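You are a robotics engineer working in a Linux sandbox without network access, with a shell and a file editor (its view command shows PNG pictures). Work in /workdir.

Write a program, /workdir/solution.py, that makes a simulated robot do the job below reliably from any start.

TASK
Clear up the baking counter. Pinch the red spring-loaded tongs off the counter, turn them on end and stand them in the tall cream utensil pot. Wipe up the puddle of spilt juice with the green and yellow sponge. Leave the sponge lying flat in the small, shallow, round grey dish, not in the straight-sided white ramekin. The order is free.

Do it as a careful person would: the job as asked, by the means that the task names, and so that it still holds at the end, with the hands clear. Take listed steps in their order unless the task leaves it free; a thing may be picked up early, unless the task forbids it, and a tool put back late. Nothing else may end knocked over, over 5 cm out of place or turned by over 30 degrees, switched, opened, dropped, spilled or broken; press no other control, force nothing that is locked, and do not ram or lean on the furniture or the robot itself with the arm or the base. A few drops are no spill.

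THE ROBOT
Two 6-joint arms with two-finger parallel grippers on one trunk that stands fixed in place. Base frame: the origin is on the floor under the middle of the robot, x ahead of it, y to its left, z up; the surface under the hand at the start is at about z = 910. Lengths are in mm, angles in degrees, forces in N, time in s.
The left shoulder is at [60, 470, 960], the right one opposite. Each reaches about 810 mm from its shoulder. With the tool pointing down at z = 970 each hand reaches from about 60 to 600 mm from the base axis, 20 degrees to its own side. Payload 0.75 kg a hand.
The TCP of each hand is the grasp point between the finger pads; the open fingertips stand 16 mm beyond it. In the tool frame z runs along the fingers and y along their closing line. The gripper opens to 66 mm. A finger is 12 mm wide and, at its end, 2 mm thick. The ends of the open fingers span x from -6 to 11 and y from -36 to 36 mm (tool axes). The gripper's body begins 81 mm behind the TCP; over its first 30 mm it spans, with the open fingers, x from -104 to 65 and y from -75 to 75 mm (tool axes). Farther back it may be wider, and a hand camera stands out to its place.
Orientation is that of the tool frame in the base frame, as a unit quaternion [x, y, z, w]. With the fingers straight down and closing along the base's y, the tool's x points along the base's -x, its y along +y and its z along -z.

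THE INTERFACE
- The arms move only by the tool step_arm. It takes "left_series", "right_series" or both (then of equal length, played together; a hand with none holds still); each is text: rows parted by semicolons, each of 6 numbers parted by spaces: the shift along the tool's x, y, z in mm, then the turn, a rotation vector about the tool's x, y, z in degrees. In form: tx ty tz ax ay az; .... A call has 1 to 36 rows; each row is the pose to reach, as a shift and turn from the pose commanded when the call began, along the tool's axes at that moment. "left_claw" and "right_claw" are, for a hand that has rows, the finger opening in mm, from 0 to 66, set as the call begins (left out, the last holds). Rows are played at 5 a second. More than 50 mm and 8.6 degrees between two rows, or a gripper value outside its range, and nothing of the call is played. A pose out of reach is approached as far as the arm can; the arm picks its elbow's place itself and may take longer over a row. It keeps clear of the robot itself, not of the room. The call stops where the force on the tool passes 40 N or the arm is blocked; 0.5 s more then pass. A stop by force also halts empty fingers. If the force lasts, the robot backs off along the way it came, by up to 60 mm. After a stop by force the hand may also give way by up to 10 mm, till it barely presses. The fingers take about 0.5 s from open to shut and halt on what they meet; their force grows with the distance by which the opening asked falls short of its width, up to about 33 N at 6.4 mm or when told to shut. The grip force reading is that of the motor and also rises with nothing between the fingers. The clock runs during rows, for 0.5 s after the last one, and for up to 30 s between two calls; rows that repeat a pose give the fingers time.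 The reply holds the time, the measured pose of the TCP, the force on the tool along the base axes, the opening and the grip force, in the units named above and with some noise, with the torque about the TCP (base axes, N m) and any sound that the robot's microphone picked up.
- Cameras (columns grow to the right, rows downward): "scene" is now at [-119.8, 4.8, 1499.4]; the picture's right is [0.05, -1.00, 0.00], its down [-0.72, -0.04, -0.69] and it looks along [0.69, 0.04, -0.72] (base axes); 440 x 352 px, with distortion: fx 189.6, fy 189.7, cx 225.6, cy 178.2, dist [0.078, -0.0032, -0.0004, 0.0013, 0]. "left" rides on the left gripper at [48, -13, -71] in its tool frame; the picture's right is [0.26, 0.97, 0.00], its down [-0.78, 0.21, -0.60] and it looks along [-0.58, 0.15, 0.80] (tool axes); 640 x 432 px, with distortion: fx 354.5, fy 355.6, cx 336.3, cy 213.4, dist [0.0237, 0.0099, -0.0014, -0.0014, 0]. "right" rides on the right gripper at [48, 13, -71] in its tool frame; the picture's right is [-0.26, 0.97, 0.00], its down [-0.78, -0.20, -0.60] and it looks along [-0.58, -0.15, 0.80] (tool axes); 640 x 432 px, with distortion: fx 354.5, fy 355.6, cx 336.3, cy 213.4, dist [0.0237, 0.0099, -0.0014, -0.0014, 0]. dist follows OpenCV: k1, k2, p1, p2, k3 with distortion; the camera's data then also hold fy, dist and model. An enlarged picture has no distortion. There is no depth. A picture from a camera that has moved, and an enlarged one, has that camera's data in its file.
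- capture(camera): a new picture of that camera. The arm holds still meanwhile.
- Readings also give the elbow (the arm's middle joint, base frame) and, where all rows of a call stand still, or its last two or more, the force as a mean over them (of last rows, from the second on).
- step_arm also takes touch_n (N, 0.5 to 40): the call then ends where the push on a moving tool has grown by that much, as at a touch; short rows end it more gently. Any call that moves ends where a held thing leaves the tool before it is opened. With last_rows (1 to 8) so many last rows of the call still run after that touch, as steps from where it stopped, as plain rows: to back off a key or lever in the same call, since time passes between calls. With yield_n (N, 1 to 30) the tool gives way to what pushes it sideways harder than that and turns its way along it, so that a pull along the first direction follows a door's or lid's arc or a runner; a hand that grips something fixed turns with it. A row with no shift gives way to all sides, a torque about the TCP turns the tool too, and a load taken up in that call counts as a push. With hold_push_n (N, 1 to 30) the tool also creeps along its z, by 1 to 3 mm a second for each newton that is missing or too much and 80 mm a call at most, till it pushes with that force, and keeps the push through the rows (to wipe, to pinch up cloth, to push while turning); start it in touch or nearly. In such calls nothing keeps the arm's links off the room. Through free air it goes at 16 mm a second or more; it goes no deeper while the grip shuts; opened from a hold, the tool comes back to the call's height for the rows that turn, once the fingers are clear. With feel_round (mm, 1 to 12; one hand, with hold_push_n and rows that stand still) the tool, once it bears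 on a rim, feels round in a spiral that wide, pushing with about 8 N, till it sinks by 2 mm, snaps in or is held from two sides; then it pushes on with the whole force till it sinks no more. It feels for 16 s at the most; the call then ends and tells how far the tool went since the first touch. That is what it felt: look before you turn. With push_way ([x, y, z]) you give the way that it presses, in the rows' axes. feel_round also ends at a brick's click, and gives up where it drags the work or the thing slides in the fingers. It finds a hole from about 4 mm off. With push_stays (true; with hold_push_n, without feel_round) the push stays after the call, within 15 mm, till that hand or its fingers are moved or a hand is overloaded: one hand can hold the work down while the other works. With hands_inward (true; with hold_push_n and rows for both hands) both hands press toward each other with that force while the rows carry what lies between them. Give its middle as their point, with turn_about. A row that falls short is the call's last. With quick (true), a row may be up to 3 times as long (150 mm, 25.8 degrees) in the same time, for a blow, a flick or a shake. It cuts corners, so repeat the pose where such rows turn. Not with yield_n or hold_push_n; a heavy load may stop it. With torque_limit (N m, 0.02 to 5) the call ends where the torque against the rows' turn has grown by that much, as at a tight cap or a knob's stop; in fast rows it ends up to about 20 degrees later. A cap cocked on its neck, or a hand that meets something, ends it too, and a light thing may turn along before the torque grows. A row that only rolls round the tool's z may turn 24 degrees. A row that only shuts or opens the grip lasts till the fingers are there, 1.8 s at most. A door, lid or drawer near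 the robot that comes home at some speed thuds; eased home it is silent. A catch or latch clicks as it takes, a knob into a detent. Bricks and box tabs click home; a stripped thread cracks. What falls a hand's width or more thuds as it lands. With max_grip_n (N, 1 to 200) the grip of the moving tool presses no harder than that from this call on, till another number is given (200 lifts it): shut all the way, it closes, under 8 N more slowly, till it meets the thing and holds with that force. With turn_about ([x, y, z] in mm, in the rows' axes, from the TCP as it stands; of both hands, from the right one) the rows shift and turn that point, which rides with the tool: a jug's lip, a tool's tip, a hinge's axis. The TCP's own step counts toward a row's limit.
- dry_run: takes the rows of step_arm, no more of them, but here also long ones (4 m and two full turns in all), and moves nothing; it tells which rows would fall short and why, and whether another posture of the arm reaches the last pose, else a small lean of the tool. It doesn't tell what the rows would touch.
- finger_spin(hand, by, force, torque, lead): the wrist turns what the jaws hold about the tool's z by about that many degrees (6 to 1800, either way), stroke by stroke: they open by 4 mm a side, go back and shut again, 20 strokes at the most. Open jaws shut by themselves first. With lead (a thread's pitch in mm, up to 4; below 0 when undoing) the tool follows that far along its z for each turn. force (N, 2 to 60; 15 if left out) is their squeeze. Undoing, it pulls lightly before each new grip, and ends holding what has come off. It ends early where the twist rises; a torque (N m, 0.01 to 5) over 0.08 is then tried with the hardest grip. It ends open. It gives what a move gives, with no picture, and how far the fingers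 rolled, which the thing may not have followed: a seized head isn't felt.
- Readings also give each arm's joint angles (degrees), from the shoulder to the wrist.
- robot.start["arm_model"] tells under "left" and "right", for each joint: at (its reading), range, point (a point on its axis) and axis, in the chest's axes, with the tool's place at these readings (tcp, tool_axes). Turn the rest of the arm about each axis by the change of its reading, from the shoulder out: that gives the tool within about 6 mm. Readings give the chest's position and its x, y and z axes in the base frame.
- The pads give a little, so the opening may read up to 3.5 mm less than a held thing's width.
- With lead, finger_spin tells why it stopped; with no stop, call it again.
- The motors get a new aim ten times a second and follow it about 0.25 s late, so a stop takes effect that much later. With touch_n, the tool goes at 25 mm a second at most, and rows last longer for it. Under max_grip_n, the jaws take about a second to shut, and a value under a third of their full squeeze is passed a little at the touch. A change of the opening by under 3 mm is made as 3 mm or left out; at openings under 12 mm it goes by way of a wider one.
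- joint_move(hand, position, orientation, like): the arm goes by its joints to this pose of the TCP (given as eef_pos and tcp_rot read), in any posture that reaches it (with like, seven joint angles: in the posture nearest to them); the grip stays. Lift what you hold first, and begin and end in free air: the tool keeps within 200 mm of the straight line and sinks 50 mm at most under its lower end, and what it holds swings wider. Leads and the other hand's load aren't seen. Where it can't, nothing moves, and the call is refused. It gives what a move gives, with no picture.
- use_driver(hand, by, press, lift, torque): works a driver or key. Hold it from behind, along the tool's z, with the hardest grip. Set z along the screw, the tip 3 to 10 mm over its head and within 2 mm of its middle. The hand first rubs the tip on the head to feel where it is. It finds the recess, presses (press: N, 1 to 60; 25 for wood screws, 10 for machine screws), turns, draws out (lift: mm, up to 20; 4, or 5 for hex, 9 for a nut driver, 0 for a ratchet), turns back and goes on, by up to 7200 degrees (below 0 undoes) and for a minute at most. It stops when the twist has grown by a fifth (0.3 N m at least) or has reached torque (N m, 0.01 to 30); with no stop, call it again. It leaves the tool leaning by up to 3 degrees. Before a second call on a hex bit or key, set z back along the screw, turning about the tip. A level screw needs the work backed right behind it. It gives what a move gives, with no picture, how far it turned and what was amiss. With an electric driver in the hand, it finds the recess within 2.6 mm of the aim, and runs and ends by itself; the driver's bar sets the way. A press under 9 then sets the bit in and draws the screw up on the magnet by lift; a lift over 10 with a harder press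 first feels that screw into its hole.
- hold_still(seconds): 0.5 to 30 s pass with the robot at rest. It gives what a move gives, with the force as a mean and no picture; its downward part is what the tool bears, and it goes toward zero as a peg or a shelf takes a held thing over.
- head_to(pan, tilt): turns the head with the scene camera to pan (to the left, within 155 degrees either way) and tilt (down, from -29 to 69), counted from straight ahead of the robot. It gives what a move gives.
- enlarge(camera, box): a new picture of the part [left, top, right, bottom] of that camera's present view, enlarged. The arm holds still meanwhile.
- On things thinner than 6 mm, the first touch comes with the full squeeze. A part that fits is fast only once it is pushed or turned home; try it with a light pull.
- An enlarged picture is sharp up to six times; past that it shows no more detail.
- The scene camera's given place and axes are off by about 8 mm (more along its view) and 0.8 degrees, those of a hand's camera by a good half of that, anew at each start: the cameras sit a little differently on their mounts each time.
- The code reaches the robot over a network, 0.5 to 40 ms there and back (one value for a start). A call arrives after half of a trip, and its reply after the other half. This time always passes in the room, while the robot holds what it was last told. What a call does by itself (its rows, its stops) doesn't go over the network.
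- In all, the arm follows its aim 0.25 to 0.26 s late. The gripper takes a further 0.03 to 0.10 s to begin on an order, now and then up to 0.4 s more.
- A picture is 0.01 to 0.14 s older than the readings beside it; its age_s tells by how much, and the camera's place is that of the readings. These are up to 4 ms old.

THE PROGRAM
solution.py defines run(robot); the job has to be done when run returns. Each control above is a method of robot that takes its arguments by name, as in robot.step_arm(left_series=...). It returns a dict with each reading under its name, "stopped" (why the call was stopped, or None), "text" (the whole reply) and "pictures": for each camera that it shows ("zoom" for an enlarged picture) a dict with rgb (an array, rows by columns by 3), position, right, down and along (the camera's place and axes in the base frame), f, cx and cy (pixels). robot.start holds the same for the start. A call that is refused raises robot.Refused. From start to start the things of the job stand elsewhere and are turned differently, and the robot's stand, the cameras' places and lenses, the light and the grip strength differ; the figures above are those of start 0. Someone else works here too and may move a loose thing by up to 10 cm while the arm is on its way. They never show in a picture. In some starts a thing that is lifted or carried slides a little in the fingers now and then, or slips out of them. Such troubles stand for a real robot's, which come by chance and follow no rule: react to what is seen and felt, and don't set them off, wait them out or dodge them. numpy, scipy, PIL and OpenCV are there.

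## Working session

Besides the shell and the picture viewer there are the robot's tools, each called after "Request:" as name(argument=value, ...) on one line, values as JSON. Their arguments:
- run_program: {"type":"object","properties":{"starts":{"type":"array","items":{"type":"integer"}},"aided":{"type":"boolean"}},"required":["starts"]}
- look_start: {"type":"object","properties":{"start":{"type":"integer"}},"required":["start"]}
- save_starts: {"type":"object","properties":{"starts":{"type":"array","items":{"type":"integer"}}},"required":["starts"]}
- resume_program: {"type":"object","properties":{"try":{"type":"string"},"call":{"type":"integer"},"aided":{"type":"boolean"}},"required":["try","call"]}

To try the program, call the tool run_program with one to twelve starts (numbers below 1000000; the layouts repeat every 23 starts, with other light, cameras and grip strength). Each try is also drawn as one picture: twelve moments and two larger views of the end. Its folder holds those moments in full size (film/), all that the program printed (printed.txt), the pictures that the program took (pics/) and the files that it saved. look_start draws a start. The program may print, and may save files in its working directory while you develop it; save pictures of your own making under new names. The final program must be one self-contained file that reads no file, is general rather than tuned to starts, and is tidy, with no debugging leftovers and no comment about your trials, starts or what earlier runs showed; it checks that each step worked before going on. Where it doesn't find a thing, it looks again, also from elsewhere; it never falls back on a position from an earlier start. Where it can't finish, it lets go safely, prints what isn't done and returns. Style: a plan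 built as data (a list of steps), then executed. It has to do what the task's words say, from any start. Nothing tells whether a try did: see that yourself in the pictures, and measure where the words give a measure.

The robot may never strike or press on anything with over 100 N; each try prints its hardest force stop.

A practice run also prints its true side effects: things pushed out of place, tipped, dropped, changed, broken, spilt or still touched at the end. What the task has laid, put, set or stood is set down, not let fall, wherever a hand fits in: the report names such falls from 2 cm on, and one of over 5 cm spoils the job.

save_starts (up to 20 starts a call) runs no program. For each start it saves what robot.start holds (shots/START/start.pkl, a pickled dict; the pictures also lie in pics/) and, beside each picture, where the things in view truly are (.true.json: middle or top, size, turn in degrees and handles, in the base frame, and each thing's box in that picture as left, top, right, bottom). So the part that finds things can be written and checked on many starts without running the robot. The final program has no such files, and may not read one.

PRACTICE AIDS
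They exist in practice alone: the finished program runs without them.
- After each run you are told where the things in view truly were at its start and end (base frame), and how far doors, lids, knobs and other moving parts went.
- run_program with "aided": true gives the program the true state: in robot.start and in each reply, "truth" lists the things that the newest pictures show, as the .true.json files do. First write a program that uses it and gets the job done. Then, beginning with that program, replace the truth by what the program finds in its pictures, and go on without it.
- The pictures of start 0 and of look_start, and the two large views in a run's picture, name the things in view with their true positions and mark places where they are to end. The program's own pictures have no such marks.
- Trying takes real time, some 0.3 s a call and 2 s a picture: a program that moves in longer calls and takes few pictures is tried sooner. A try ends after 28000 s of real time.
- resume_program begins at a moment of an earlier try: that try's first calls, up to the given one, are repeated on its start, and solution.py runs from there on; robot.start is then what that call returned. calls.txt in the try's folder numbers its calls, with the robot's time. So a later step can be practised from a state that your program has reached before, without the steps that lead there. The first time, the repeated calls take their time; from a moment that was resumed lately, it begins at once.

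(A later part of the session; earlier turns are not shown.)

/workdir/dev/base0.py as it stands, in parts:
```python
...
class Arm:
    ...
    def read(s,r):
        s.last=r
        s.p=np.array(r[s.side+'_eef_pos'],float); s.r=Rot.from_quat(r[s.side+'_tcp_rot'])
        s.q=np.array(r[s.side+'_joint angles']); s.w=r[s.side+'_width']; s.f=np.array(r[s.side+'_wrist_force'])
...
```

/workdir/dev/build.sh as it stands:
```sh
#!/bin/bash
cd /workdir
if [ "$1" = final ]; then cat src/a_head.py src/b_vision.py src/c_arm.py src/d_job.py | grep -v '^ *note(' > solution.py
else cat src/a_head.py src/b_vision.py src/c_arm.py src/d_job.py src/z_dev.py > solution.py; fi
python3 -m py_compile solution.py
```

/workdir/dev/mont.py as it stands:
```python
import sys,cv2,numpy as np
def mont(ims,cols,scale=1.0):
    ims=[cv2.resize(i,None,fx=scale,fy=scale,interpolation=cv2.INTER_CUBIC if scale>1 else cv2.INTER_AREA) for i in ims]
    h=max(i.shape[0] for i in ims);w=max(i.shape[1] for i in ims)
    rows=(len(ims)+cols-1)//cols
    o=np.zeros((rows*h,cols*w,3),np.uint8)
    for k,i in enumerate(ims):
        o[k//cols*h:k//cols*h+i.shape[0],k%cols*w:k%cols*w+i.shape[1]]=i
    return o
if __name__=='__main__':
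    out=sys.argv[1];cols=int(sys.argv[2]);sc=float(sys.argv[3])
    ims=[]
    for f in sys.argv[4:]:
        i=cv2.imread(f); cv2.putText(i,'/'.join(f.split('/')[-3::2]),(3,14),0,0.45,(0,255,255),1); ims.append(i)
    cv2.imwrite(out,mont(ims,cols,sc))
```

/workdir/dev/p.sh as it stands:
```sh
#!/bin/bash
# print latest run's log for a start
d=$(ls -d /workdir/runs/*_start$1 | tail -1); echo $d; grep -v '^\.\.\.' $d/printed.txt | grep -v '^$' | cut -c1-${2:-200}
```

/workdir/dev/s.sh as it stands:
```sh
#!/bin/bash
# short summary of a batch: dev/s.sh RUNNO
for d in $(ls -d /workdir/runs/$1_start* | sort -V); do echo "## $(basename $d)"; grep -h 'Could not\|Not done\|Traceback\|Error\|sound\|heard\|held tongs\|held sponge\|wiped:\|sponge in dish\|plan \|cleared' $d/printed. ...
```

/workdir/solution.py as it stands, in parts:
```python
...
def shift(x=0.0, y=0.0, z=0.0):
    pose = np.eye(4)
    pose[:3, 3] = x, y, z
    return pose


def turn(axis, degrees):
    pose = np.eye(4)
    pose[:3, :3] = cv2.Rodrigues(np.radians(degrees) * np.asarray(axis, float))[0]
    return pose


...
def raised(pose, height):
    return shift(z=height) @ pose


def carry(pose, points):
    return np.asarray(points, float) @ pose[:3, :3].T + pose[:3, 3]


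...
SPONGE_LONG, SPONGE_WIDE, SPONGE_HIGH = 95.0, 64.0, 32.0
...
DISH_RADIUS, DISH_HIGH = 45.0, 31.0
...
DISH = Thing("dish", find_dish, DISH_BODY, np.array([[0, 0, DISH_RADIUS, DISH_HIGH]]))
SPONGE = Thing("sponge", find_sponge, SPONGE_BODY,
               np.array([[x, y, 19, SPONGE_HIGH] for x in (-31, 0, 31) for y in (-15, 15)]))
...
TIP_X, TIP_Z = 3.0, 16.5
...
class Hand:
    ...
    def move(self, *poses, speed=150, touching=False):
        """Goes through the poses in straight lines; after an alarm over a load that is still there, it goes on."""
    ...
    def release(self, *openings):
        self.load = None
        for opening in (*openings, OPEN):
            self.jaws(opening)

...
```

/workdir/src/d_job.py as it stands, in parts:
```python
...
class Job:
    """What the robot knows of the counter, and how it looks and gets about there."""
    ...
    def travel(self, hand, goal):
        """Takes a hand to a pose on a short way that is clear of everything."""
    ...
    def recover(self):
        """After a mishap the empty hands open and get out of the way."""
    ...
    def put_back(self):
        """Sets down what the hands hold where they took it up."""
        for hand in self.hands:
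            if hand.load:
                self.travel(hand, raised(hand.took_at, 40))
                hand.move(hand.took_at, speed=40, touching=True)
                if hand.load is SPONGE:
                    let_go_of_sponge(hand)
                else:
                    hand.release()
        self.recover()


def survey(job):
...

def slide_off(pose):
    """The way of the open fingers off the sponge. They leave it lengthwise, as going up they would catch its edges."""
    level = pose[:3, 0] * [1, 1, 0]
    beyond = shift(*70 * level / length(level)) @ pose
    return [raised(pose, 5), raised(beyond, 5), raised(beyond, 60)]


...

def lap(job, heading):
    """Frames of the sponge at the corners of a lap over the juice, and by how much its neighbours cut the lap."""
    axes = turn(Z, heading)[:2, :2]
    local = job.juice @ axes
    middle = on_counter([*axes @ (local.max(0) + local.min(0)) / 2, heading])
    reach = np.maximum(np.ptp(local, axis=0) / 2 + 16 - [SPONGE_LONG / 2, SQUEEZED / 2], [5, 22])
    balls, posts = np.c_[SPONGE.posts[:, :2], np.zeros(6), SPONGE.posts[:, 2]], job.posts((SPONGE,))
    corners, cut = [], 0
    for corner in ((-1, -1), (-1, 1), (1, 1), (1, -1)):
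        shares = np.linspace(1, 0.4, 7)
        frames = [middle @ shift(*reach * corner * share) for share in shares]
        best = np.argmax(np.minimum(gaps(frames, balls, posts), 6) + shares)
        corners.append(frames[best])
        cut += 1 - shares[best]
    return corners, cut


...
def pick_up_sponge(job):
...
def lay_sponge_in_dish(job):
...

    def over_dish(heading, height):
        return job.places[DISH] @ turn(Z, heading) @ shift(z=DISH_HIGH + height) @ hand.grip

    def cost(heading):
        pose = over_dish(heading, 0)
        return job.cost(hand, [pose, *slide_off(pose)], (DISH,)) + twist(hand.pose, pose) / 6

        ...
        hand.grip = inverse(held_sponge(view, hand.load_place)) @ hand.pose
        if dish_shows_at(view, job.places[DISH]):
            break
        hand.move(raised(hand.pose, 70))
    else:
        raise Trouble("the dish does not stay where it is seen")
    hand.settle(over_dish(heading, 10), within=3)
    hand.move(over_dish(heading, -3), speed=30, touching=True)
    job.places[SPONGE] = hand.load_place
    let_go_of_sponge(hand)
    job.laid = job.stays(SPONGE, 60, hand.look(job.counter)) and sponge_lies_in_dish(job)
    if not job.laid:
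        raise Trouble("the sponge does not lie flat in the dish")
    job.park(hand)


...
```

Request:
run_program(starts=[19,20,21,22,0,24,25,26], aided=true)

```text
start 19: the program ran to its end; ended at 133 s after 101 calls; force stops 0; side effects: none; picture: runs/029_start19/film.png
truly, at the start (base frame, mm): tongs middle [265.0, 361.0, 925.0], turned -79.0 degrees; utensil pot middle [395.0, 90.0, 975.0], turned 122.0 degrees; sponge middle [467.0, -89.0, 926.0]; soap dish middle [290.0, -241.0, 926.0], turned -101.0 degrees; egg steamer lid middle [426.0, -580.0, 1024.0], turned to -0.0 degrees (shut 0.0, open 95.0); egg steamer switch middle [327.0, -568.0, 937.0], turned to 0.0 degrees (shut 0.0, open 16.0); egg steamer middle [431.0, -580.0, 949.0], turned -90.0 degrees; orange half middle [575.0, -375.0, 931.0], turned -90.0 degrees; stand mixer beater middle [660.0, 500.0, 1041.0], turned to 0.0 degrees (shut 0.0, open 180.0); mixer bowl middle [660.0, 482.0, 1026.0], turned -90.0 degrees; juice glass middle [630.0, -510.0, 953.0], turned -90.0 degrees; flat plate middle [605.0, -340.0, 912.0], turned -90.0 degrees; orange half middle [595.0, -295.0, 931.0], turned -90.0 degrees; orange half middle [650.0, -350.0, 931.0], turned -90.0 degrees; stand mixer head middle [741.0, 500.0, 1196.0], turned to -0.0 degrees (shut 0.0, open 50.0)
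truly, at the end (base frame, mm): tongs middle [377.0, 85.0, 1049.0], turned 84.0 degrees; utensil pot middle [396.0, 90.0, 975.0], turned 122.0 degrees; sponge middle [290.0, -241.0, 958.0]; soap dish middle [290.0, -241.0, 926.0], turned -101.0 degrees; egg steamer lid middle [426.0, -580.0, 1024.0], turned to -0.0 degrees (shut 0.0, open 95.0); egg steamer switch middle [327.0, -568.0, 937.0], turned to 0.0 degrees (shut 0.0, open 16.0); egg steamer middle [431.0, -580.0, 949.0], turned -90.0 degrees; orange half middle [575.0, -375.0, 931.0], turned -90.0 degrees; orange half middle [595.0, -295.0, 931.0], turned -90.0 degrees; stand mixer beater middle [660.0, 500.0, 1041.0], turned to 0.0 degrees (shut 0.0, open 180.0); flat plate middle [605.0, -340.0, 912.0], turned -90.0 degrees; mixer bowl middle [660.0, 482.0, 1026.0], turned -90.0 degrees; juice glass middle [630.0, -510.0, 953.0], turned -90.0 degrees; egg middle [568.0, -162.0, 934.0], turned -176.0 degrees; orange half middle [650.0, -350.0, 931.0], turned -90.0 degrees; utensil drawer middle [457.0, 320.0, 755.0], slid to 0.0 (shut 0.0, open 359.0)
truly, parts that move: egg steamer lid turns from 0 (shut) to 95 (open) degrees: -0 at the start, -0 to -0 on the way, -0 at the end; egg steamer switch turns from 0 (shut) to 16 (open) degrees: 0 at the start, 0 to 0 on the way, 0 at the end; stand mixer beater turns from 0 (shut) to 180 (open) degrees: 0 at the start, 0 to 0 on the way, 0 at the end; stand mixer head turns from 0 (shut) to 50 (open) degrees: -0 at the start, -0 to -0 on the way, -0 at the end; scone ring drawer slides from 0 (shut) to 359 (open) mm: 0 at the start, 0 to 0 on the way, 0 at the end; utensil drawer slides from 0 (shut) to 359 (open) mm: 0 at the start, 0 to 0 on the way, 0 at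 the end

start 20: the program ran to its end; ended at 128 s after 98 calls; force stops 0; side effects: none; picture: runs/029_start20/film.png
truly, at the start (base frame, mm): tongs middle [400.0, 292.0, 925.0], turned 131.0 degrees; utensil pot middle [344.0, 82.0, 975.0], turned 29.0 degrees; sponge middle [442.0, -87.0, 926.0]; soap dish middle [390.0, -310.0, 926.0], turned 152.0 degrees; egg steamer lid middle [426.0, -580.0, 1024.0], turned to -0.0 degrees (shut 0.0, open 95.0); egg steamer switch middle [327.0, -568.0, 937.0], turned to 0.0 degrees (shut 0.0, open 16.0); egg steamer middle [431.0, -580.0, 949.0], turned -90.0 degrees; orange half middle [575.0, -375.0, 931.0], turned -90.0 degrees; stand mixer beater middle [660.0, 500.0, 1041.0], turned to 0.0 degrees (shut 0.0, open 180.0); mixer bowl middle [660.0, 482.0, 1026.0], turned -90.0 degrees; juice glass middle [630.0, -510.0, 953.0], turned -90.0 degrees; flat plate middle [605.0, -340.0, 912.0], turned -90.0 degrees; orange half middle [595.0, -295.0, 931.0], turned -90.0 degrees; orange half middle [650.0, -350.0, 931.0], turned -90.0 degrees; stand mixer head middle [741.0, 500.0, 1196.0], turned to -0.0 degrees (shut 0.0, open 50.0)
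truly, at the end (base frame, mm): tongs middle [329.0, 79.0, 1049.0], turned -143.0 degrees; utensil pot middle [343.0, 82.0, 975.0], turned 29.0 degrees; sponge middle [390.0, -309.0, 958.0]; soap dish middle [390.0, -310.0, 926.0], turned 152.0 degrees; egg steamer switch middle [327.0, -568.0, 937.0], turned to 0.0 degrees (shut 0.0, open 16.0); egg steamer lid middle [426.0, -580.0, 1024.0], turned to -0.0 degrees (shut 0.0, open 95.0); egg steamer middle [431.0, -580.0, 949.0], turned -90.0 degrees; orange half middle [575.0, -375.0, 931.0], turned -90.0 degrees; orange half middle [595.0, -295.0, 931.0], turned -90.0 degrees; flat plate middle [605.0, -340.0, 912.0], turned -90.0 degrees; kitchen scale tare button middle [544.0, 165.0, 929.0], slid to -0.0 (shut 0.0, open 2.0); stand mixer beater middle [660.0, 500.0, 1041.0], turned to 0.0 degrees (shut 0.0, open 180.0); mixer bowl middle [660.0, 482.0, 1026.0], turned -90.0 degrees; juice glass middle [630.0, -510.0, 953.0], turned -90.0 degrees; utensil drawer middle [457.0, 320.0, 755.0], slid to 0.0 (shut 0.0, open 359.0)
truly, parts that move: egg steamer lid turns from 0 (shut) to 95 (open) degrees: -0 at the start, -0 to -0 on the way, -0 at the end; egg steamer switch turns from 0 (shut) to 16 (open) degrees: 0 at the start, 0 to 0 on the way, 0 at the end; stand mixer beater turns from 0 (shut) to 180 (open) degrees: 0 at the start, 0 to 0 on the way, 0 at the end; stand mixer head turns from 0 (shut) to 50 (open) degrees: -0 at the start, -0 to -0 on the way, -0 at the end; scone ring drawer slides from 0 (shut) to 359 (open) mm: 0 at the start, 0 to 0 on the way, 0 at the end; kitchen scale tare button slides from 0 (shut) to 2 (open) mm: -0 at the start, -0 to -0 on the way, -0 at the end; utensil drawer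 slides from 0 (shut) to 359 (open) mm: 0 at the start, 0 to 0 on the way, 0 at the end

start 21: the program ran to its end; ended at 124 s after 97 calls; force stops 0; side effects: none; picture: runs/029_start21/film.png
truly, at the start (base frame, mm): tongs middle [411.0, 394.0, 925.0], turned -167.0 degrees; utensil pot middle [354.0, 129.0, 975.0], turned -115.0 degrees; sponge middle [493.0, -81.0, 926.0]; soap dish middle [505.0, -316.0, 926.0], turned -166.0 degrees; egg steamer lid middle [476.0, -580.0, 1024.0], turned to -0.0 degrees (shut 0.0, open 95.0); egg steamer switch middle [377.0, -568.0, 937.0], turned to 0.0 degrees (shut 0.0, open 16.0); egg steamer middle [481.0, -580.0, 949.0], turned -90.0 degrees; orange half middle [625.0, -375.0, 931.0], turned -90.0 degrees; stand mixer beater middle [710.0, 500.0, 1041.0], turned to 0.0 degrees (shut 0.0, open 180.0); mixer bowl middle [710.0, 482.0, 1026.0], turned -90.0 degrees; juice glass middle [680.0, -510.0, 953.0], turned -90.0 degrees; orange half middle [645.0, -295.0, 931.0], turned -90.0 degrees; flat plate middle [655.0, -340.0, 912.0], turned -90.0 degrees
truly, at the end (base frame, mm): tongs middle [333.0, 125.0, 1049.0], turned 111.0 degrees; utensil pot middle [353.0, 129.0, 975.0], turned -115.0 degrees; sponge middle [501.0, -310.0, 958.0]; soap dish middle [505.0, -316.0, 926.0], turned -166.0 degrees; egg steamer switch middle [377.0, -568.0, 937.0], turned to 0.0 degrees (shut 0.0, open 16.0); egg steamer lid middle [476.0, -580.0, 1024.0], turned to -0.0 degrees (shut 0.0, open 95.0); egg steamer middle [481.0, -580.0, 949.0], turned -90.0 degrees; orange half middle [625.0, -375.0, 931.0], turned -90.0 degrees; kitchen scale tare button middle [594.0, 165.0, 929.0], slid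 to -0.0 (shut 0.0, open 2.0)
truly, parts that move: egg steamer lid turns from 0 (shut) to 95 (open) degrees: -0 at the start, -0 to -0 on the way, -0 at the end; egg steamer switch turns from 0 (shut) to 16 (open) degrees: 0 at the start, 0 to 0 on the way, 0 at the end; stand mixer beater turns from 0 (shut) to 180 (open) degrees: 0 at the start, 0 to 0 on the way, 0 at the end; scone ring drawer slides from 0 (shut) to 359 (open) mm: 0 at the start, 0 to 0 on the way, 0 at the end; kitchen scale tare button slides from 0 (shut) to 2 (open) mm: -0 at the start, -0 to -0 on the way, -0 at the end; tea towel drawer slides from 0 (shut) to 359 (open) mm: 0 at the start, 0 to 0 on the way, 0 at the end; utensil drawer slides from 0 (shut) to 359 (open) mm: 0 at the start, 0 to 0 on the way, 0 at the end; stand mixer head turns from 0 (shut) to 50 (open) degrees: -0 at the start, -0 to -0 on the way, -0 at the end

start 22: the program ran to its end; ended at 124 s after 98 calls; force stops 0; side effects: none; picture: runs/029_start22/film.png
truly, at the start (base frame, mm): tongs middle [410.0, 307.0, 925.0], turned 62.0 degrees; utensil pot middle [424.0, 71.0, 975.0], turned 175.0 degrees; sponge middle [450.0, -70.0, 926.0]; soap dish middle [448.0, -320.0, 926.0], turned -166.0 degrees; egg steamer lid middle [426.0, -580.0, 1024.0], turned to -0.0 degrees (shut 0.0, open 95.0); egg steamer switch middle [327.0, -568.0, 937.0], turned to 0.0 degrees (shut 0.0, open 16.0); egg steamer middle [431.0, -580.0, 949.0], turned -90.0 degrees; orange half middle [575.0, -375.0, 931.0], turned -90.0 degrees; stand mixer beater middle [660.0, 500.0, 1041.0], turned to 0.0 degrees (shut 0.0, open 180.0); mixer bowl middle [660.0, 482.0, 1026.0], turned -90.0 degrees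; juice glass middle [630.0, -510.0, 953.0], turned -90.0 degrees; flat plate middle [605.0, -340.0, 912.0], turned -90.0 degrees; orange half middle [595.0, -295.0, 931.0], turned -90.0 degrees; orange half middle [650.0, -350.0, 931.0], turned -90.0 degrees; stand mixer head middle [741.0, 500.0, 1196.0], turned to -0.0 degrees (shut 0.0, open 50.0)
truly, at the end (base frame, mm): tongs middle [406.0, 62.0, 1049.0], turned 106.0 degrees; utensil pot middle [424.0, 71.0, 975.0], turned 175.0 degrees; sponge middle [446.0, -319.0, 958.0]; soap dish middle [448.0, -320.0, 926.0], turned -166.0 degrees; egg steamer lid middle [426.0, -580.0, 1024.0], turned to -0.0 degrees (shut 0.0, open 95.0); egg steamer switch middle [327.0, -568.0, 937.0], turned to 0.0 degrees (shut 0.0, open 16.0); egg steamer middle [431.0, -580.0, 949.0], turned -90.0 degrees; orange half middle [575.0, -375.0, 931.0], turned -90.0 degrees; orange half middle [595.0, -295.0, 931.0], turned -90.0 degrees; flat plate middle [605.0, -340.0, 912.0], turned -90.0 degrees; kitchen scale tare button middle [544.0, 165.0, 929.0], slid to -0.0 (shut 0.0, open 2.0); stand mixer beater middle [660.0, 500.0, 1041.0], turned to 0.0 degrees (shut 0.0, open 180.0); mixer bowl middle [660.0, 482.0, 1026.0], turned -90.0 degrees; juice glass middle [630.0, -510.0, 953.0], turned -90.0 degrees; utensil drawer middle [457.0, 320.0, 755.0], slid to 0.0 (shut 0.0, open 359.0); egg middle [568.0, -162.0, 934.0], turned -176.0 degrees
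truly, parts that move: egg steamer lid turns from 0 (shut) to 95 (open) degrees: -0 at the start, -0 to -0 on the way, -0 at the end; egg steamer switch turns from 0 (shut) to 16 (open) degrees: 0 at the start, 0 to 0 on the way, 0 at the end; stand mixer beater turns from 0 (shut) to 180 (open) degrees: 0 at the start, 0 to 0 on the way, 0 at the end; stand mixer head turns from 0 (shut) to 50 (open) degrees: -0 at the start, -0 to -0 on the way, -0 at the end; kitchen scale tare button slides from 0 (shut) to 2 (open) mm: -0 at the start, -0 to -0 on the way, -0 at the end; scone ring drawer slides from 0 (shut) to 359 (open) mm: 0 at the start, 0 to 0 on the way, 0 at the end; utensil drawer slides from 0 (shut) to 359 (open) mm: 0 at the start, 0 to 0 on the way, 0 at the end

start 0: the program ran to its end; ended at 587 s after 429 calls; force stops 0; side effects: none; picture: runs/029_start0/film.png
truly, at the start (base frame, mm): tongs middle [341.0, 340.0, 925.0], turned 94.0 degrees; utensil pot middle [405.0, 77.0, 975.0], turned 98.0 degrees; sponge middle [500.0, -120.0, 926.0]; soap dish middle [331.0, -250.0, 926.0], turned -28.0 degrees; egg steamer lid middle [476.0, -630.0, 1024.0], turned to -0.0 degrees (shut 0.0, open 95.0); egg steamer switch middle [377.0, -618.0, 937.0], turned to 0.0 degrees (shut 0.0, open 16.0); egg steamer middle [481.0, -630.0, 949.0], turned -90.0 degrees; orange half middle [625.0, -425.0, 931.0], turned -90.0 degrees; stand mixer beater middle [710.0, 450.0, 1041.0], turned to 0.0 degrees (shut 0.0, open 180.0); mixer bowl middle [710.0, 432.0, 1026.0], turned -90.0 degrees; orange half middle [645.0, -345.0, 931.0], turned -90.0 degrees; flat plate middle [655.0, -390.0, 912.0], turned -90.0 degrees; juice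 glass middle [680.0, -560.0, 953.0], turned -90.0 degrees
truly, at the end (base frame, mm): tongs middle [393.0, 70.0, 1049.0], turned -113.0 degrees; utensil pot middle [405.0, 77.0, 975.0], turned 98.0 degrees; sponge middle [415.0, -184.0, 942.0]; soap dish middle [358.0, -219.0, 926.0], turned -5.0 degrees; egg steamer switch middle [377.0, -618.0, 937.0], turned to 0.0 degrees (shut 0.0, open 16.0); egg steamer lid middle [476.0, -630.0, 1024.0], turned to -0.0 degrees (shut 0.0, open 95.0); egg steamer middle [481.0, -630.0, 949.0], turned -90.0 degrees; orange half middle [625.0, -425.0, 931.0], turned -90.0 degrees; orange half middle [645.0, -345.0, 931.0], turned -90.0 degrees; egg middle [618.0, -212.0, 934.0], turned -176.0 degrees; stand mixer beater middle [710.0, 450.0, 1041.0], turned to 0.0 degrees (shut 0.0, open 180.0); flat plate middle [655.0, -390.0, 912.0], turned -90.0 degrees; mixer bowl middle [710.0, 432.0, 1026.0], turned -90.0 degrees
truly, parts that move: egg steamer lid turns from 0 (shut) to 95 (open) degrees: -0 at the start, -0 to -0 on the way, -0 at the end; egg steamer switch turns from 0 (shut) to 16 (open) degrees: 0 at the start, 0 to 0 on the way, 0 at the end; stand mixer beater turns from 0 (shut) to 180 (open) degrees: 0 at the start, 0 to 0 on the way, 0 at the end; scone ring drawer slides from 0 (shut) to 359 (open) mm: 0 at the start, 0 to 0 on the way, 0 at the end; kitchen scale tare button slides from 0 (shut) to 2 (open) mm: -0 at the start, -0 to -0 on the way, -0 at the end; tea towel drawer slides from 0 (shut) to 359 (open) mm: 0 at the start, 0 to 0 on the way, 0 at the end; utensil drawer slides from 0 (shut) to 359 (open) mm: 0 at the start, 0 to 0 on the way, 0 at the end

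start 24: the program ran to its end; ended at 130 s after 99 calls; force stops 0; side effects: none; picture: runs/029_start24/film.png
truly, at the start (base frame, mm): tongs middle [293.0, 231.0, 925.0], turned -125.0 degrees; utensil pot middle [421.0, 14.0, 975.0], turned 68.0 degrees; sponge middle [450.0, -120.0, 926.0]; soap dish middle [450.0, -262.0, 926.0], turned -106.0 degrees; egg steamer lid middle [426.0, -630.0, 1024.0], turned to -0.0 degrees (shut 0.0, open 95.0); egg steamer switch middle [327.0, -618.0, 937.0], turned to 0.0 degrees (shut 0.0, open 16.0); egg steamer middle [431.0, -630.0, 949.0], turned -90.0 degrees; orange half middle [575.0, -425.0, 931.0], turned -90.0 degrees; stand mixer beater middle [660.0, 450.0, 1041.0], turned to 0.0 degrees (shut 0.0, open 180.0); mixer bowl middle [660.0, 432.0, 1026.0], turned -90.0 degrees; orange half middle [595.0, -345.0, 931.0], turned -90.0 degrees; flat plate middle [605.0, -390.0, 912.0], turned -90.0 degrees; juice glass middle [630.0, -560.0, 953.0], turned -90.0 degrees; orange half middle [650.0, -400.0, 931.0], turned -90.0 degrees; egg middle [568.0, -212.0, 934.0], turned -176.0 degrees; stand mixer head middle [741.0, 450.0, 1196.0], turned to -0.0 degrees (shut 0.0, open 50.0)
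truly, at the end (base frame, mm): tongs middle [402.0, 18.0, 1049.0], turned -91.0 degrees; utensil pot middle [421.0, 14.0, 975.0], turned 68.0 degrees; sponge middle [450.0, -261.0, 958.0]; soap dish middle [450.0, -262.0, 926.0], turned -106.0 degrees; egg steamer switch middle [327.0, -618.0, 937.0], turned to 0.0 degrees (shut 0.0, open 16.0); egg steamer lid middle [426.0, -630.0, 1024.0], turned to -0.0 degrees (shut 0.0, open 95.0); egg steamer middle [431.0, -630.0, 949.0], turned -90.0 degrees; orange half middle [575.0, -425.0, 931.0], turned -90.0 degrees; orange half middle [595.0, -345.0, 931.0], turned -90.0 degrees; stand mixer beater middle [660.0, 450.0, 1041.0], turned to 0.0 degrees (shut 0.0, open 180.0); mixer bowl middle [660.0, 432.0, 1026.0], turned -90.0 degrees; flat plate middle [605.0, -390.0, 912.0], turned -90.0 degrees; egg middle [568.0, -212.0, 934.0], turned -176.0 degrees; orange half middle [650.0, -400.0, 931.0], turned -90.0 degrees; kitchen scale tare button middle [544.0, 115.0, 929.0], slid to -0.0 (shut 0.0, open 2.0); juice glass middle [630.0, -560.0, 953.0], turned -90.0 degrees
truly, parts that move: egg steamer lid turns from 0 (shut) to 95 (open) degrees: -0 at the start, -0 to -0 on the way, -0 at the end; egg steamer switch turns from 0 (shut) to 16 (open) degrees: 0 at the start, 0 to 0 on the way, 0 at the end; stand mixer beater turns from 0 (shut) to 180 (open) degrees: 0 at the start, 0 to 0 on the way, 0 at the end; stand mixer head turns from 0 (shut) to 50 (open) degrees: -0 at the start, -0 to -0 on the way, -0 at the end; kitchen scale tare button slides from 0 (shut) to 2 (open) mm: -0 at the start, -0 to -0 on the way, -0 at the end; scone ring drawer slides from 0 (shut) to 359 (open) mm: 0 at the start,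 0 to 0 on the way, 0 at the end; utensil drawer slides from 0 (shut) to 359 (open) mm: 0 at the start, 0 to 0 on the way, 0 at the end

start 25: the program ran to its end; ended at 146 s after 102 calls; force stops 0; side effects: none; picture: runs/029_start25/film.png
truly, at the start (base frame, mm): tongs middle [431.0, 282.0, 925.0], turned 107.0 degrees; utensil pot middle [388.0, 14.0, 975.0], turned -157.0 degrees; sponge middle [542.0, -131.0, 926.0]; soap dish middle [417.0, -312.0, 926.0], turned 137.0 degrees; egg steamer switch middle [427.0, -618.0, 937.0], turned to 0.0 degrees (shut 0.0, open 16.0); egg steamer lid middle [526.0, -630.0, 1024.0], turned to -0.0 degrees (shut 0.0, open 95.0); egg steamer middle [531.0, -630.0, 949.0], turned -90.0 degrees; orange half middle [675.0, -425.0, 931.0], turned -90.0 degrees
truly, at the end (base frame, mm): tongs middle [379.0, 11.0, 1049.0], turned 180.0 degrees; utensil pot middle [388.0, 14.0, 975.0], turned -157.0 degrees; sponge middle [414.0, -307.0, 958.0]; soap dish middle [417.0, -312.0, 926.0], turned 137.0 degrees; egg steamer switch middle [427.0, -618.0, 937.0], turned to 0.0 degrees (shut 0.0, open 16.0); egg steamer lid middle [526.0, -630.0, 1024.0], turned to -0.0 degrees (shut 0.0, open 95.0); egg steamer middle [531.0, -630.0, 949.0], turned -90.0 degrees
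truly, parts that move: egg steamer switch turns from 0 (shut) to 16 (open) degrees: 0 at the start, 0 to 0 on the way, 0 at the end; egg steamer lid turns from 0 (shut) to 95 (open) degrees: -0 at the start, -0 to -0 on the way, -0 at the end; scone ring drawer slides from 0 (shut) to 359 (open) mm: 0 at the start, 0 to 0 on the way, 0 at the end; kitchen scale tare button slides from 0 (shut) to 2 (open) mm: -0 at the start, -0 to -0 on the way, -0 at the end; tea towel drawer slides from 0 (shut) to 359 (open) mm: 0 at the start, 0 to 0 on the way, 0 at the end; utensil drawer slides from 0 (shut) to 359 (open) mm: 0 at the start, 0 to 0 on the way, 0 at the end; stand mixer beater turns from 0 (shut) to 180 (open) degrees: 0 at the start, 0 to 0 on the way, 0 at the end

start 26: the program ran to its end; ended at 131 s after 98 calls; force stops 0; side effects: none; picture: runs/029_start26/film.png
truly, at the start (base frame, mm): tongs middle [420.0, 325.0, 925.0], turned -116.0 degrees; utensil pot middle [394.0, 48.0, 975.0], turned 10.0 degrees; sponge middle [496.0, -161.0, 926.0]; soap dish middle [379.0, -270.0, 926.0], turned -79.0 degrees; egg steamer lid middle [476.0, -580.0, 1024.0], turned to -0.0 degrees (shut 0.0, open 95.0); egg steamer switch middle [377.0, -568.0, 937.0], turned to 0.0 degrees (shut 0.0, open 16.0); egg steamer middle [481.0, -580.0, 949.0], turned -90.0 degrees; orange half middle [625.0, -375.0, 931.0], turned -90.0 degrees; stand mixer beater middle [710.0, 500.0, 1041.0], turned to 0.0 degrees (shut 0.0, open 180.0); mixer bowl middle [710.0, 482.0, 1026.0], turned -90.0 degrees; juice glass middle [680.0, -510.0, 953.0], turned -90.0 degrees
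truly, at the end (base frame, mm): tongs middle [385.0, 51.0, 1049.0], turned -161.0 degrees; utensil pot middle [394.0, 48.0, 975.0], turned 10.0 degrees; sponge middle [380.0, -270.0, 958.0]; soap dish middle [379.0, -270.0, 926.0], turned -79.0 degrees; egg steamer switch middle [377.0, -568.0, 937.0], turned to 0.0 degrees (shut 0.0, open 16.0); egg steamer lid middle [476.0, -580.0, 1024.0], turned to -0.0 degrees (shut 0.0, open 95.0); egg steamer middle [481.0, -580.0, 949.0], turned -90.0 degrees; orange half middle [625.0, -375.0, 931.0], turned -90.0 degrees; orange half middle [645.0, -295.0, 931.0], turned -90.0 degrees; flat plate middle [655.0, -340.0, 912.0], turned -90.0 degrees; stand mixer beater middle [710.0, 500.0, 1041.0], turned to 0.0 degrees (shut 0.0, open 180.0); mixer bowl middle [710.0, 482.0, 1026.0], turned -90.0 degrees; kitchen scale tare button middle [594.0, 165.0, 929.0], slid to -0.0 (shut 0.0, open 2.0); juice glass middle [680.0, -510.0, 953.0], turned -90.0 degrees
truly, parts that move: egg steamer lid turns from 0 (shut) to 95 (open) degrees: -0 at the start, -0 to -0 on the way, -0 at the end; egg steamer switch turns from 0 (shut) to 16 (open) degrees: 0 at the start, 0 to 0 on the way, 0 at the end; stand mixer beater turns from 0 (shut) to 180 (open) degrees: 0 at the start, 0 to 0 on the way, 0 at the end; scone ring drawer slides from 0 (shut) to 359 (open) mm: 0 at the start, 0 to 0 on the way, 0 at the end; tea towel drawer slides from 0 (shut) to 359 (open) mm: 0 at the start, 0 to 0 on the way, 0 at the end; kitchen scale tare button slides from 0 (shut) to 2 (open) mm: -0 at the start, -0 to -0 on the way, -0 at the end; utensil drawer slides from 0 (shut) to 359 (open) mm: 0 at the start, 0 to 0 on the way, 0 at the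 end; stand mixer head turns from 0 (shut) to 50 (open) degrees: -0 at the start, -0 to -0 on the way, -0 at the end
```

```bash
cd /workdir && bash dev/s.sh 029; grep -h "wipe heading" runs/029_*/printed.txt | awk 'NR%2==1'
```

```text
## 029_start0
sponge plan (180, 0, 1)|wiped: wet 0.0 paler None|wiped: wet 0.0 paler [0.6 1.2 1.7]| held sponge [-0.3 -2.9 1.2] 0.75|Could not lay the sponge in the dish: the sponge does not lie flat in the dish.|sponge plan (0, 0, -1)|sponge plan (0, 0, -1)|sponge plan (0, 0, -1)|sponge plan (0, 0, -1)|Could not pick up the sponge: the sponge does not stay where it is seen.|sponge plan (0, 0, -1)|sponge plan (0, 0, -1)|sponge plan (0, 0, -1)|sponge plan (0, 0, -1)|Could not pick up the sponge: the sponge does not stay where it is seen.|sponge plan (0, 0, -1)|sponge plan (0, 0, -1)|sponge plan (0, 0, -1)|sponge plan (0, 0, -1)|Could not pick up the sponge: the sponge does not stay where it is seen.|sponge plan (0, 0, -1)|sponge plan (0, 0, -1)|sponge plan (0, 0, -1)|sponge plan (0, 0, -1)|Could not pick up the sponge: the sponge does not stay where it is seen.|sponge plan (0, 0, -1)|sponge plan (0, 0, -1)|sponge plan (0, 0, -1)|sponge plan (0, 0, -1)|Could not pick up the sponge: the sponge does not stay where it is seen.|sponge plan (0, 0, -1)|sponge plan (0, 0, -1)|sponge plan (0, 0, -1)|sponge plan (0, 0, -1)|Could not pick up the sponge: the sponge does not stay where it is seen.|sponge plan (0, 0, -1)|sponge plan (0, 0, -1)|sponge plan (0, 0, -1)|sponge plan (0, 0, -1)|Could not pick up the sponge: the sponge does not stay where it is seen.|tongs plan left 0 15| held tongs [-15. 7. -0.5] 0.8|Not done: lay the sponge in the dish.|
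## 029_start19
sponge plan (180, 0, 1)|wiped: wet 0.0 paler None|wiped: wet 0.0 paler [0.5 1.6 2.4]| held sponge [ 0.8 2.2 -0.4] 0.8|sponge in dish [ 0.9 0.1 31. ]|tongs plan left 0 15| held tongs [ 6. 3. -41.5] 0.56| held tongs [3. 4. 1.5] 0.59|sponge in dish [ 0.5 -0.1 31. ]|The counter is cleared.|
## 029_start20
sponge plan (180, 5, 1)|wiped: wet 0.0 paler None|wiped: wet 0.0 paler [0.7 1.3 2.1]| held sponge [-3. 0.3 -3.1] 0.74|sponge in dish [ 1.1 0.8 31. ]|tongs plan left 0 8| held tongs [ 6. 12. 0.5] 0.78|sponge in dish [-0.4 1.5 31. ]|The counter is cleared.|
## 029_start21
sponge plan (180, 20, 1)|wiped: wet 0.0 paler None|wiped: wet 0.0 paler [0.4 1.3 2.4]| held sponge [-1.8 1. -2.7] 0.75|sponge in dish [-2.6 6.3 31. ]|tongs plan left 180 15| held tongs [ 19. -12. -1.5] 0.78|sponge in dish [-3.8 5.7 31. ]|The counter is cleared.|
## 029_start22
sponge plan (180, 5, 1)|wiped: wet 0.0 paler None|wiped: wet 0.0 paler [0.7 1.5 2.4]| held sponge [-2.8 -2. -1.9] 0.74|sponge in dish [-0.7 1.1 31. ]|tongs plan left 0 15| held tongs [ 10. -11. 1.] 0.85|sponge in dish [-2.4 1.2 31. ]|The counter is cleared.|
## 029_start24
sponge plan (180, 5, 1)|wiped: wet 0.0 paler None|wiped: wet 0.0 paler [0.6 1.8 2.9]| held sponge [-1.7 0.8 -2.3] 0.8|sponge in dish [ 0.2 1. 31. ]|tongs plan left 0 15| held tongs [ 9. -13. -1.] 0.87|sponge in dish [-0.4 1.6 31. ]|The counter is cleared.|
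## 029_start25
sponge plan (180, 10, -1)|wiped: wet 0.0 paler None|wiped: wet 0.0 paler [0.3 1.3 2.1]| held sponge [-0.8 -2.5 0.8] 0.74|sponge in dish [-3.4 4.1 31. ]|tongs plan left 0 8| held tongs [-14. 9. -0.5] 0.8|sponge in dish [-2.7 4.7 31. ]|The counter is cleared.|
## 029_start26
sponge plan (180, 15, 1)|wiped: wet 0.0 paler None|wiped: wet 0.0 paler [0.6 1.4 2.4]| held sponge [-0.8 6.7 -4. ] 0.7|sponge in dish [ 2.8 1.4 31. ]|tongs plan left 0 15| held tongs [ 2. 13. 2.] 0.77|sponge in dish [ 0.9 0.5 31. ]|The counter is cleared.|
wipe heading 75.0 cut 0.0 body gap 84.06927189190503
wipe heading 90.0 cut 0.0 body gap 46.282422335370896
wipe heading 90.0 cut 0.0 body gap 45.922303189831
wipe heading 90.0 cut 0.0 body gap 88.1397196244606
wipe heading 90.0 cut 0.0 body gap 50.602074001144985
wipe heading 90.0 cut 0.0 body gap 39.7920478148516
wipe heading 75.0 cut 0.0 body gap 28.114282370574784
wipe heading 90.0 cut 0.0 body gap 29.26565397788785
```

```bash
cd /workdir && bash dev/p.sh 0 200 | grep -v 'cheapest' | awk '/===== lay the sponge/{c++} c>=1' | head -70; ls runs/029_start0/pics | sed -n '30,60p' | grep png | tr '\n' ' '
```

```text
===== lay the sponge in the dish
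find dish [ 328.8 -262.8  910. ] 0.0 moved 0.0
travel (0, 40, (0, 0, 0))
play 52 right 11 -> [ 329.7 -265.8  985.9] lag [-1.5  0.1 -2.9] f [1.3, 2.5, 6.3] w 39.6 6.9 
   left [-1.7  0.1 -3.7 -0.4  0.7 -0. ]
   #53 truth sponge [333.0, -254.0, 980.0] None None 997.0 None
   held sponge [-0.3 -2.9  1.2] 0.75
   dish shows [ 1.4 -0.4] 0.94
play 54 right 2 -> [ 328.8 -262.6  972.2] lag [-2.1  0.5 -3. ] f [0.7, -1.9, 4.7] w 39.6 7.7 
   left [-0.5 -0.2 -1.2 -0.2  0.4 -0.1]
play 55 right 5 -> [ 327.7 -262.   959.1] lag [-1.4 -0.3 -3.7] f [2.1, 2.2, 7.7] w 39.6 7.8 
   left [ 0.6 -0.8 -1.1 -0.1  0.1  0.1]
play 56 right 3 -> [ 327.5 -262.4  959.1] lag [-1.2  0.1 -3.7] f [-3.0, -1.6, -2.3] w 65.7 0.1 
play 57 right 3 -> [ 326.4 -263.   964.2] lag [ 0.1  0.9 12.2] f [2.2, 0.6, -9.4] w 65.7 0.0 
   left [ 1.1  0.6 -0.1 -0.2  0.  -0. ]
play 58 right 11 -> [ 344.  -197.   960.2] lag [0.5 3.1 1.3] f [-10.6, -12.4, -3.8] w 65.7 0.1 
   left [ 1.8  2.2  3.9  0.1 -0.1  0. ]
play 59 right 10 -> [ 344.  -195.6 1017.5] lag [-1.4  0.5 16.1] f [2.0, 0.7, -9.7] w 65.7 0.0 
   left [ 1.8  0.8  1.6 -0.  -0.2  0. ]
   #60 truth sponge [346.0, -202.0, 973.0] None None 1004.0 None
   #60 truth soap dish [358.0, -219.0, 926.0] -5.0 0 None [910.0, 941.0]
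look right error [-2.1 -8.6  3.1 -1.3 -1.5  0.8] at [ 343.9 -197.6 1017.6]
   sponge fit [ 333.  -213.7  -16.9] 0.56
   sponge fit [ 334.9 -196.4  -17.4] 0.49
   sponge fit [ 335.7 -223.2  -17.5] 0.5
   sponge fit [ 337.1 -204.2  -17.7] 0.54
find sponge [ 335.7 -223.2  910. ] 162.5 moved 117.5
Could not lay the sponge in the dish: the sponge does not lie flat in the dish.
travel (0, 0, (0, 0, 0))
play 61 right 20 -> [ 277.6 -397.7 1144.6] lag [-3.9 -4.   3. ] f [10.6, 4.0, 7.8] w 65.7 0.1 
   left [ 2.4 -1.9 -4.6 -0.5  1.8 -0.1]
===== pick up the sponge
   #62 truth sponge [415.0, -184.0, 942.0] None None 975.0 None
   sponge fit [ 374.3 -201.3  106. ] 0.32
   sponge fit [ 355.  -179.1  106.2] 0.32
   sponge fit [ 404.3 -212.9  105.9] 0.32
   sponge fit [ 390.6 -198.4  106.1] 0.35
no sponge
   sponge fit [ 375.1 -201.7  106.1] 0.32
   sponge fit [ 355.1 -179.   106.1] 0.31
   sponge fit [ 404.2 -213.1  105.9] 0.31
   sponge fit [ 390.7 -198.3  106.1] 0.35
no sponge
travel (0, 0, (0, 0, 0))
play 67 right 3 -> [ 317.2 -358.5 1128. ] lag [1.4 0.  0.1] f [-11.8, -3.6, -10.8] w 65.7 0.0 
   left [ 2.8 -1.1  2.   0.1 -0.6 -0.2]
look right error [ -0.1 -11.3   8.7  -1.4  -0.9  -0.2] at [ 319.2 -361.2 1133.6]
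   sponge fit None 0.0
   sponge fit None 0.0
   sponge fit None 0.0
   sponge fit None 0.0
no sponge
travel (0, 0, (0, 0, 0))
play 69 right 9 -> [ 319.3 -161.5 1126.9] lag [1.4 1.8 2.1] f [-11.9, -12.5, -10.3] w 65.7 0.0 
   left [ 0.7  1.7  3.1  0.4 -0.2  0.1]
look right error [-3.7 -5.4  5.2 -0.7 -1.3 -0.2] at [ 315.7 -155.6 1123.4]
   sponge fit [ 413.  -191.5  107.5] 0.46
   sponge fit [ 392.1 -192.1  106.3] 0.58
   sponge fit [ 429.4 -201.1  108.2] 0.39
   sponge fit [ 408.1 -196.5  106.2] 0.64
find sponge [ 392.8 -201.   942. ] 106.2 moved 158.6
sponge plan (0, 0, -1)
travel (0, 0, (0, 0, 0))
play 71 right 20 -> [ 409.1 -196.4 1037.1] lag [ 1.2 -0.5 -1.8] f [-3.6, -2.4, 3.1] w 65.7 0.0 
   left [-1.8  2.7  3.4  0.5 -0.3 -0.2]
look right error [  0.1 -10.    2.9   0.    0.    0.7] at [ 412.9 -201.  1034.8]
   sponge fit [ 407.9 -206.2  106.7] 0.38
   sponge fit [ 419.4 -219.4  106. ] 0.78
   sponge fit [ 410.4 -190.6  106.4] 0.72
   sponge fit [ 423.9 -183.1  158.8] 0.23
043_zoom.png 044_zoom.png 060_zoom.png 061_zoom.png 063_zoom.png 072_right.png 075_zoom.png 076_zoom.png 077_zoom.png 078_zoom.png 079_zoom.png 081_right.png 084_right.png 087_right.png 088_zoom.png 091_zoom.png 
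```

```bash
cd /workdir && python3 dev/mont.py view/m1.png 2 1 runs/029_start0/pics/063_zoom.png runs/029_start0/pics/072_right.png runs/029_start0/pics/075_zoom.png runs/029_start0/pics/087_right.png
```

```text
(no output)
```

View /workdir/view/m1.png

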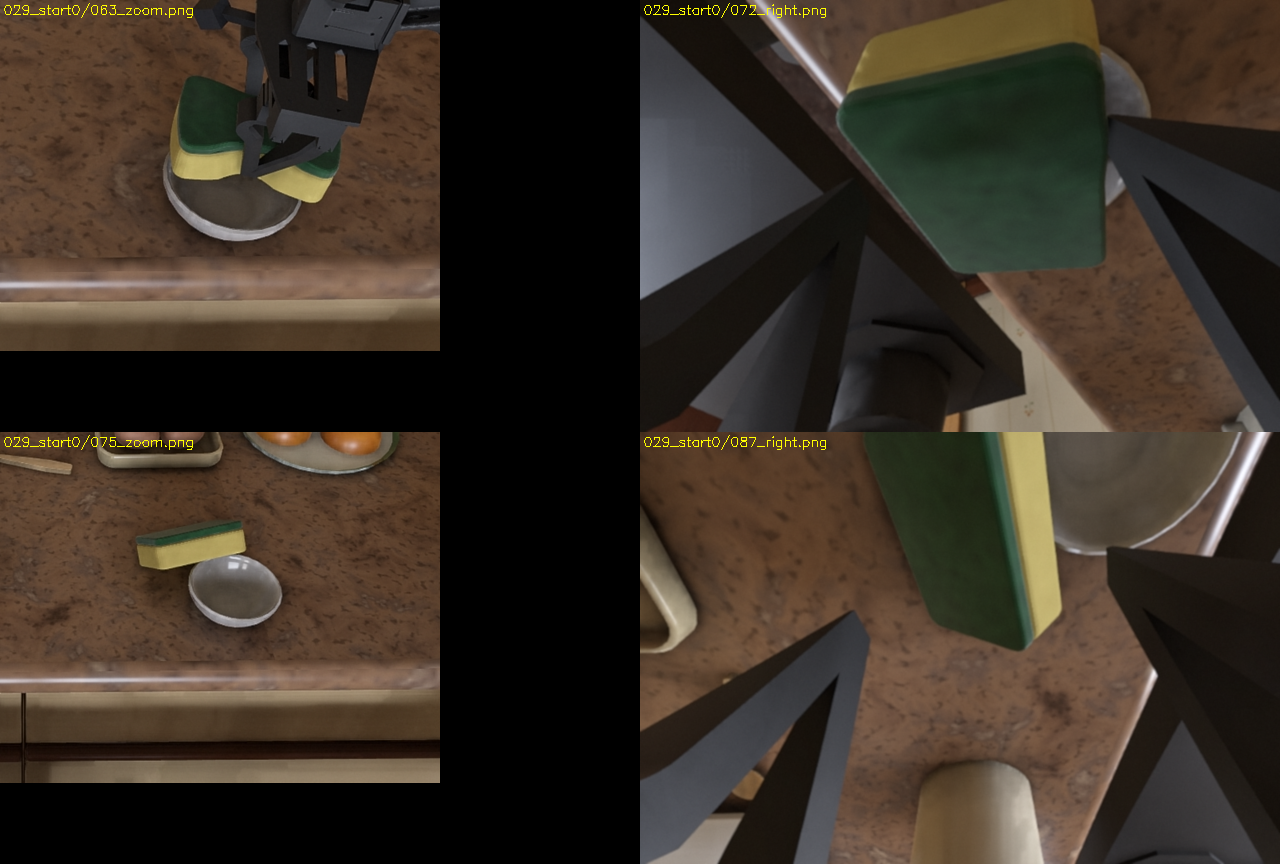

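```bash
cd /workdir && python3 - <<'EOF'
p='src/d_job.py'
s=open(p).read()
old=s[s.index("def slide_off(pose):"):s.index("def lap(job, heading):")]
new='''def slide_off(place, grip):
    """The way of the open fingers off the sponge. They leave it lengthwise, as going up they would catch its edges."""
    halfway_up = raised(grip, SPONGE_HIGH / 2 - carry(grip, [TIP_X, 0, TIP_Z])[2])
    return [place @ shift(np.sign(grip[0, 0]) * along, 0, up) @ halfway_up for along, up in ((0, 0), (75, 0), (75, 55))]


def let_go_of_sponge(hand, place):
    hand.release()
    for pose in slide_off(place, hand.grip):
        hand.move(pose, speed=40, touching=True)


'''
s=s.replace(old,new)
s=s.replace("let_go_of_sponge(hand)\n                else","let_go_of_sponge(hand, hand.load_place)\n                else")
s=s.replace('''    def over_dish(heading, height):
        return job.places[DISH] @ turn(Z, heading) @ shift(z=DISH_HIGH + height) @ hand.grip
''','''    def seat(heading):
        return job.places[DISH] @ turn(Z, heading) @ shift(z=DISH_HIGH)

    def over_dish(heading, height):
        return raised(seat(heading), height) @ hand.grip
''')
s=s.replace("[pose, *slide_off(pose)], (DISH,))","[pose, *slide_off(seat(heading), hand.grip)], (DISH,))")
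s=s.replace('''    job.places[SPONGE] = hand.load_place
    let_go_of_sponge(hand)
''','''    job.places[SPONGE] = seat(heading)
    let_go_of_sponge(hand, seat(heading))
''')
open(p,'w').write(s)
EOF
cat > dev/exp_lay.py <<'EOF'

def _run(robot):
    job = Job(robot)
    survey(job)
    for k in range(8):
        try:
            print("##### cycle", k)
            pick_up_sponge(job)
            job.park = lambda hand: None
            lay_sponge_in_dish(job)
            del job.park
            job.travel(job.right, shift(-60, -120, 60) @ job.right.pose)
        except Trouble as t:
            job.__dict__.pop("park", None)
            print("Could not", t); job.recover()
            if "stay" in str(t) or "nowhere" in str(t): break
EOF
bash dev/build.sh; cat dev/exp_lay.py >> solution.py
cat > dev/cyc.sh <<'EOF'
#!/bin/bash
for d in $(ls -d /workdir/runs/$1_start* | sort -V); do echo "## $(basename $d) open $(grep -o 'w 6[0-9]\.[0-9]' $d/printed.txt | tail -1)"; grep -h 'Could not\|Traceback\|Error\|sponge in dish\|sponge plan\|soap dish' $d/printed.txt | sed 's/sponge in dish//; s/sponge plan//; s/ 31\. *\]/]/; s/truth soap dish/D/; s/ 0 None.*//; s/, 926.0//' | cut -c1-60 | tr -s ' ' | tr '\n' '|' ; echo; done
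EOF
```

```text
(no output)
```

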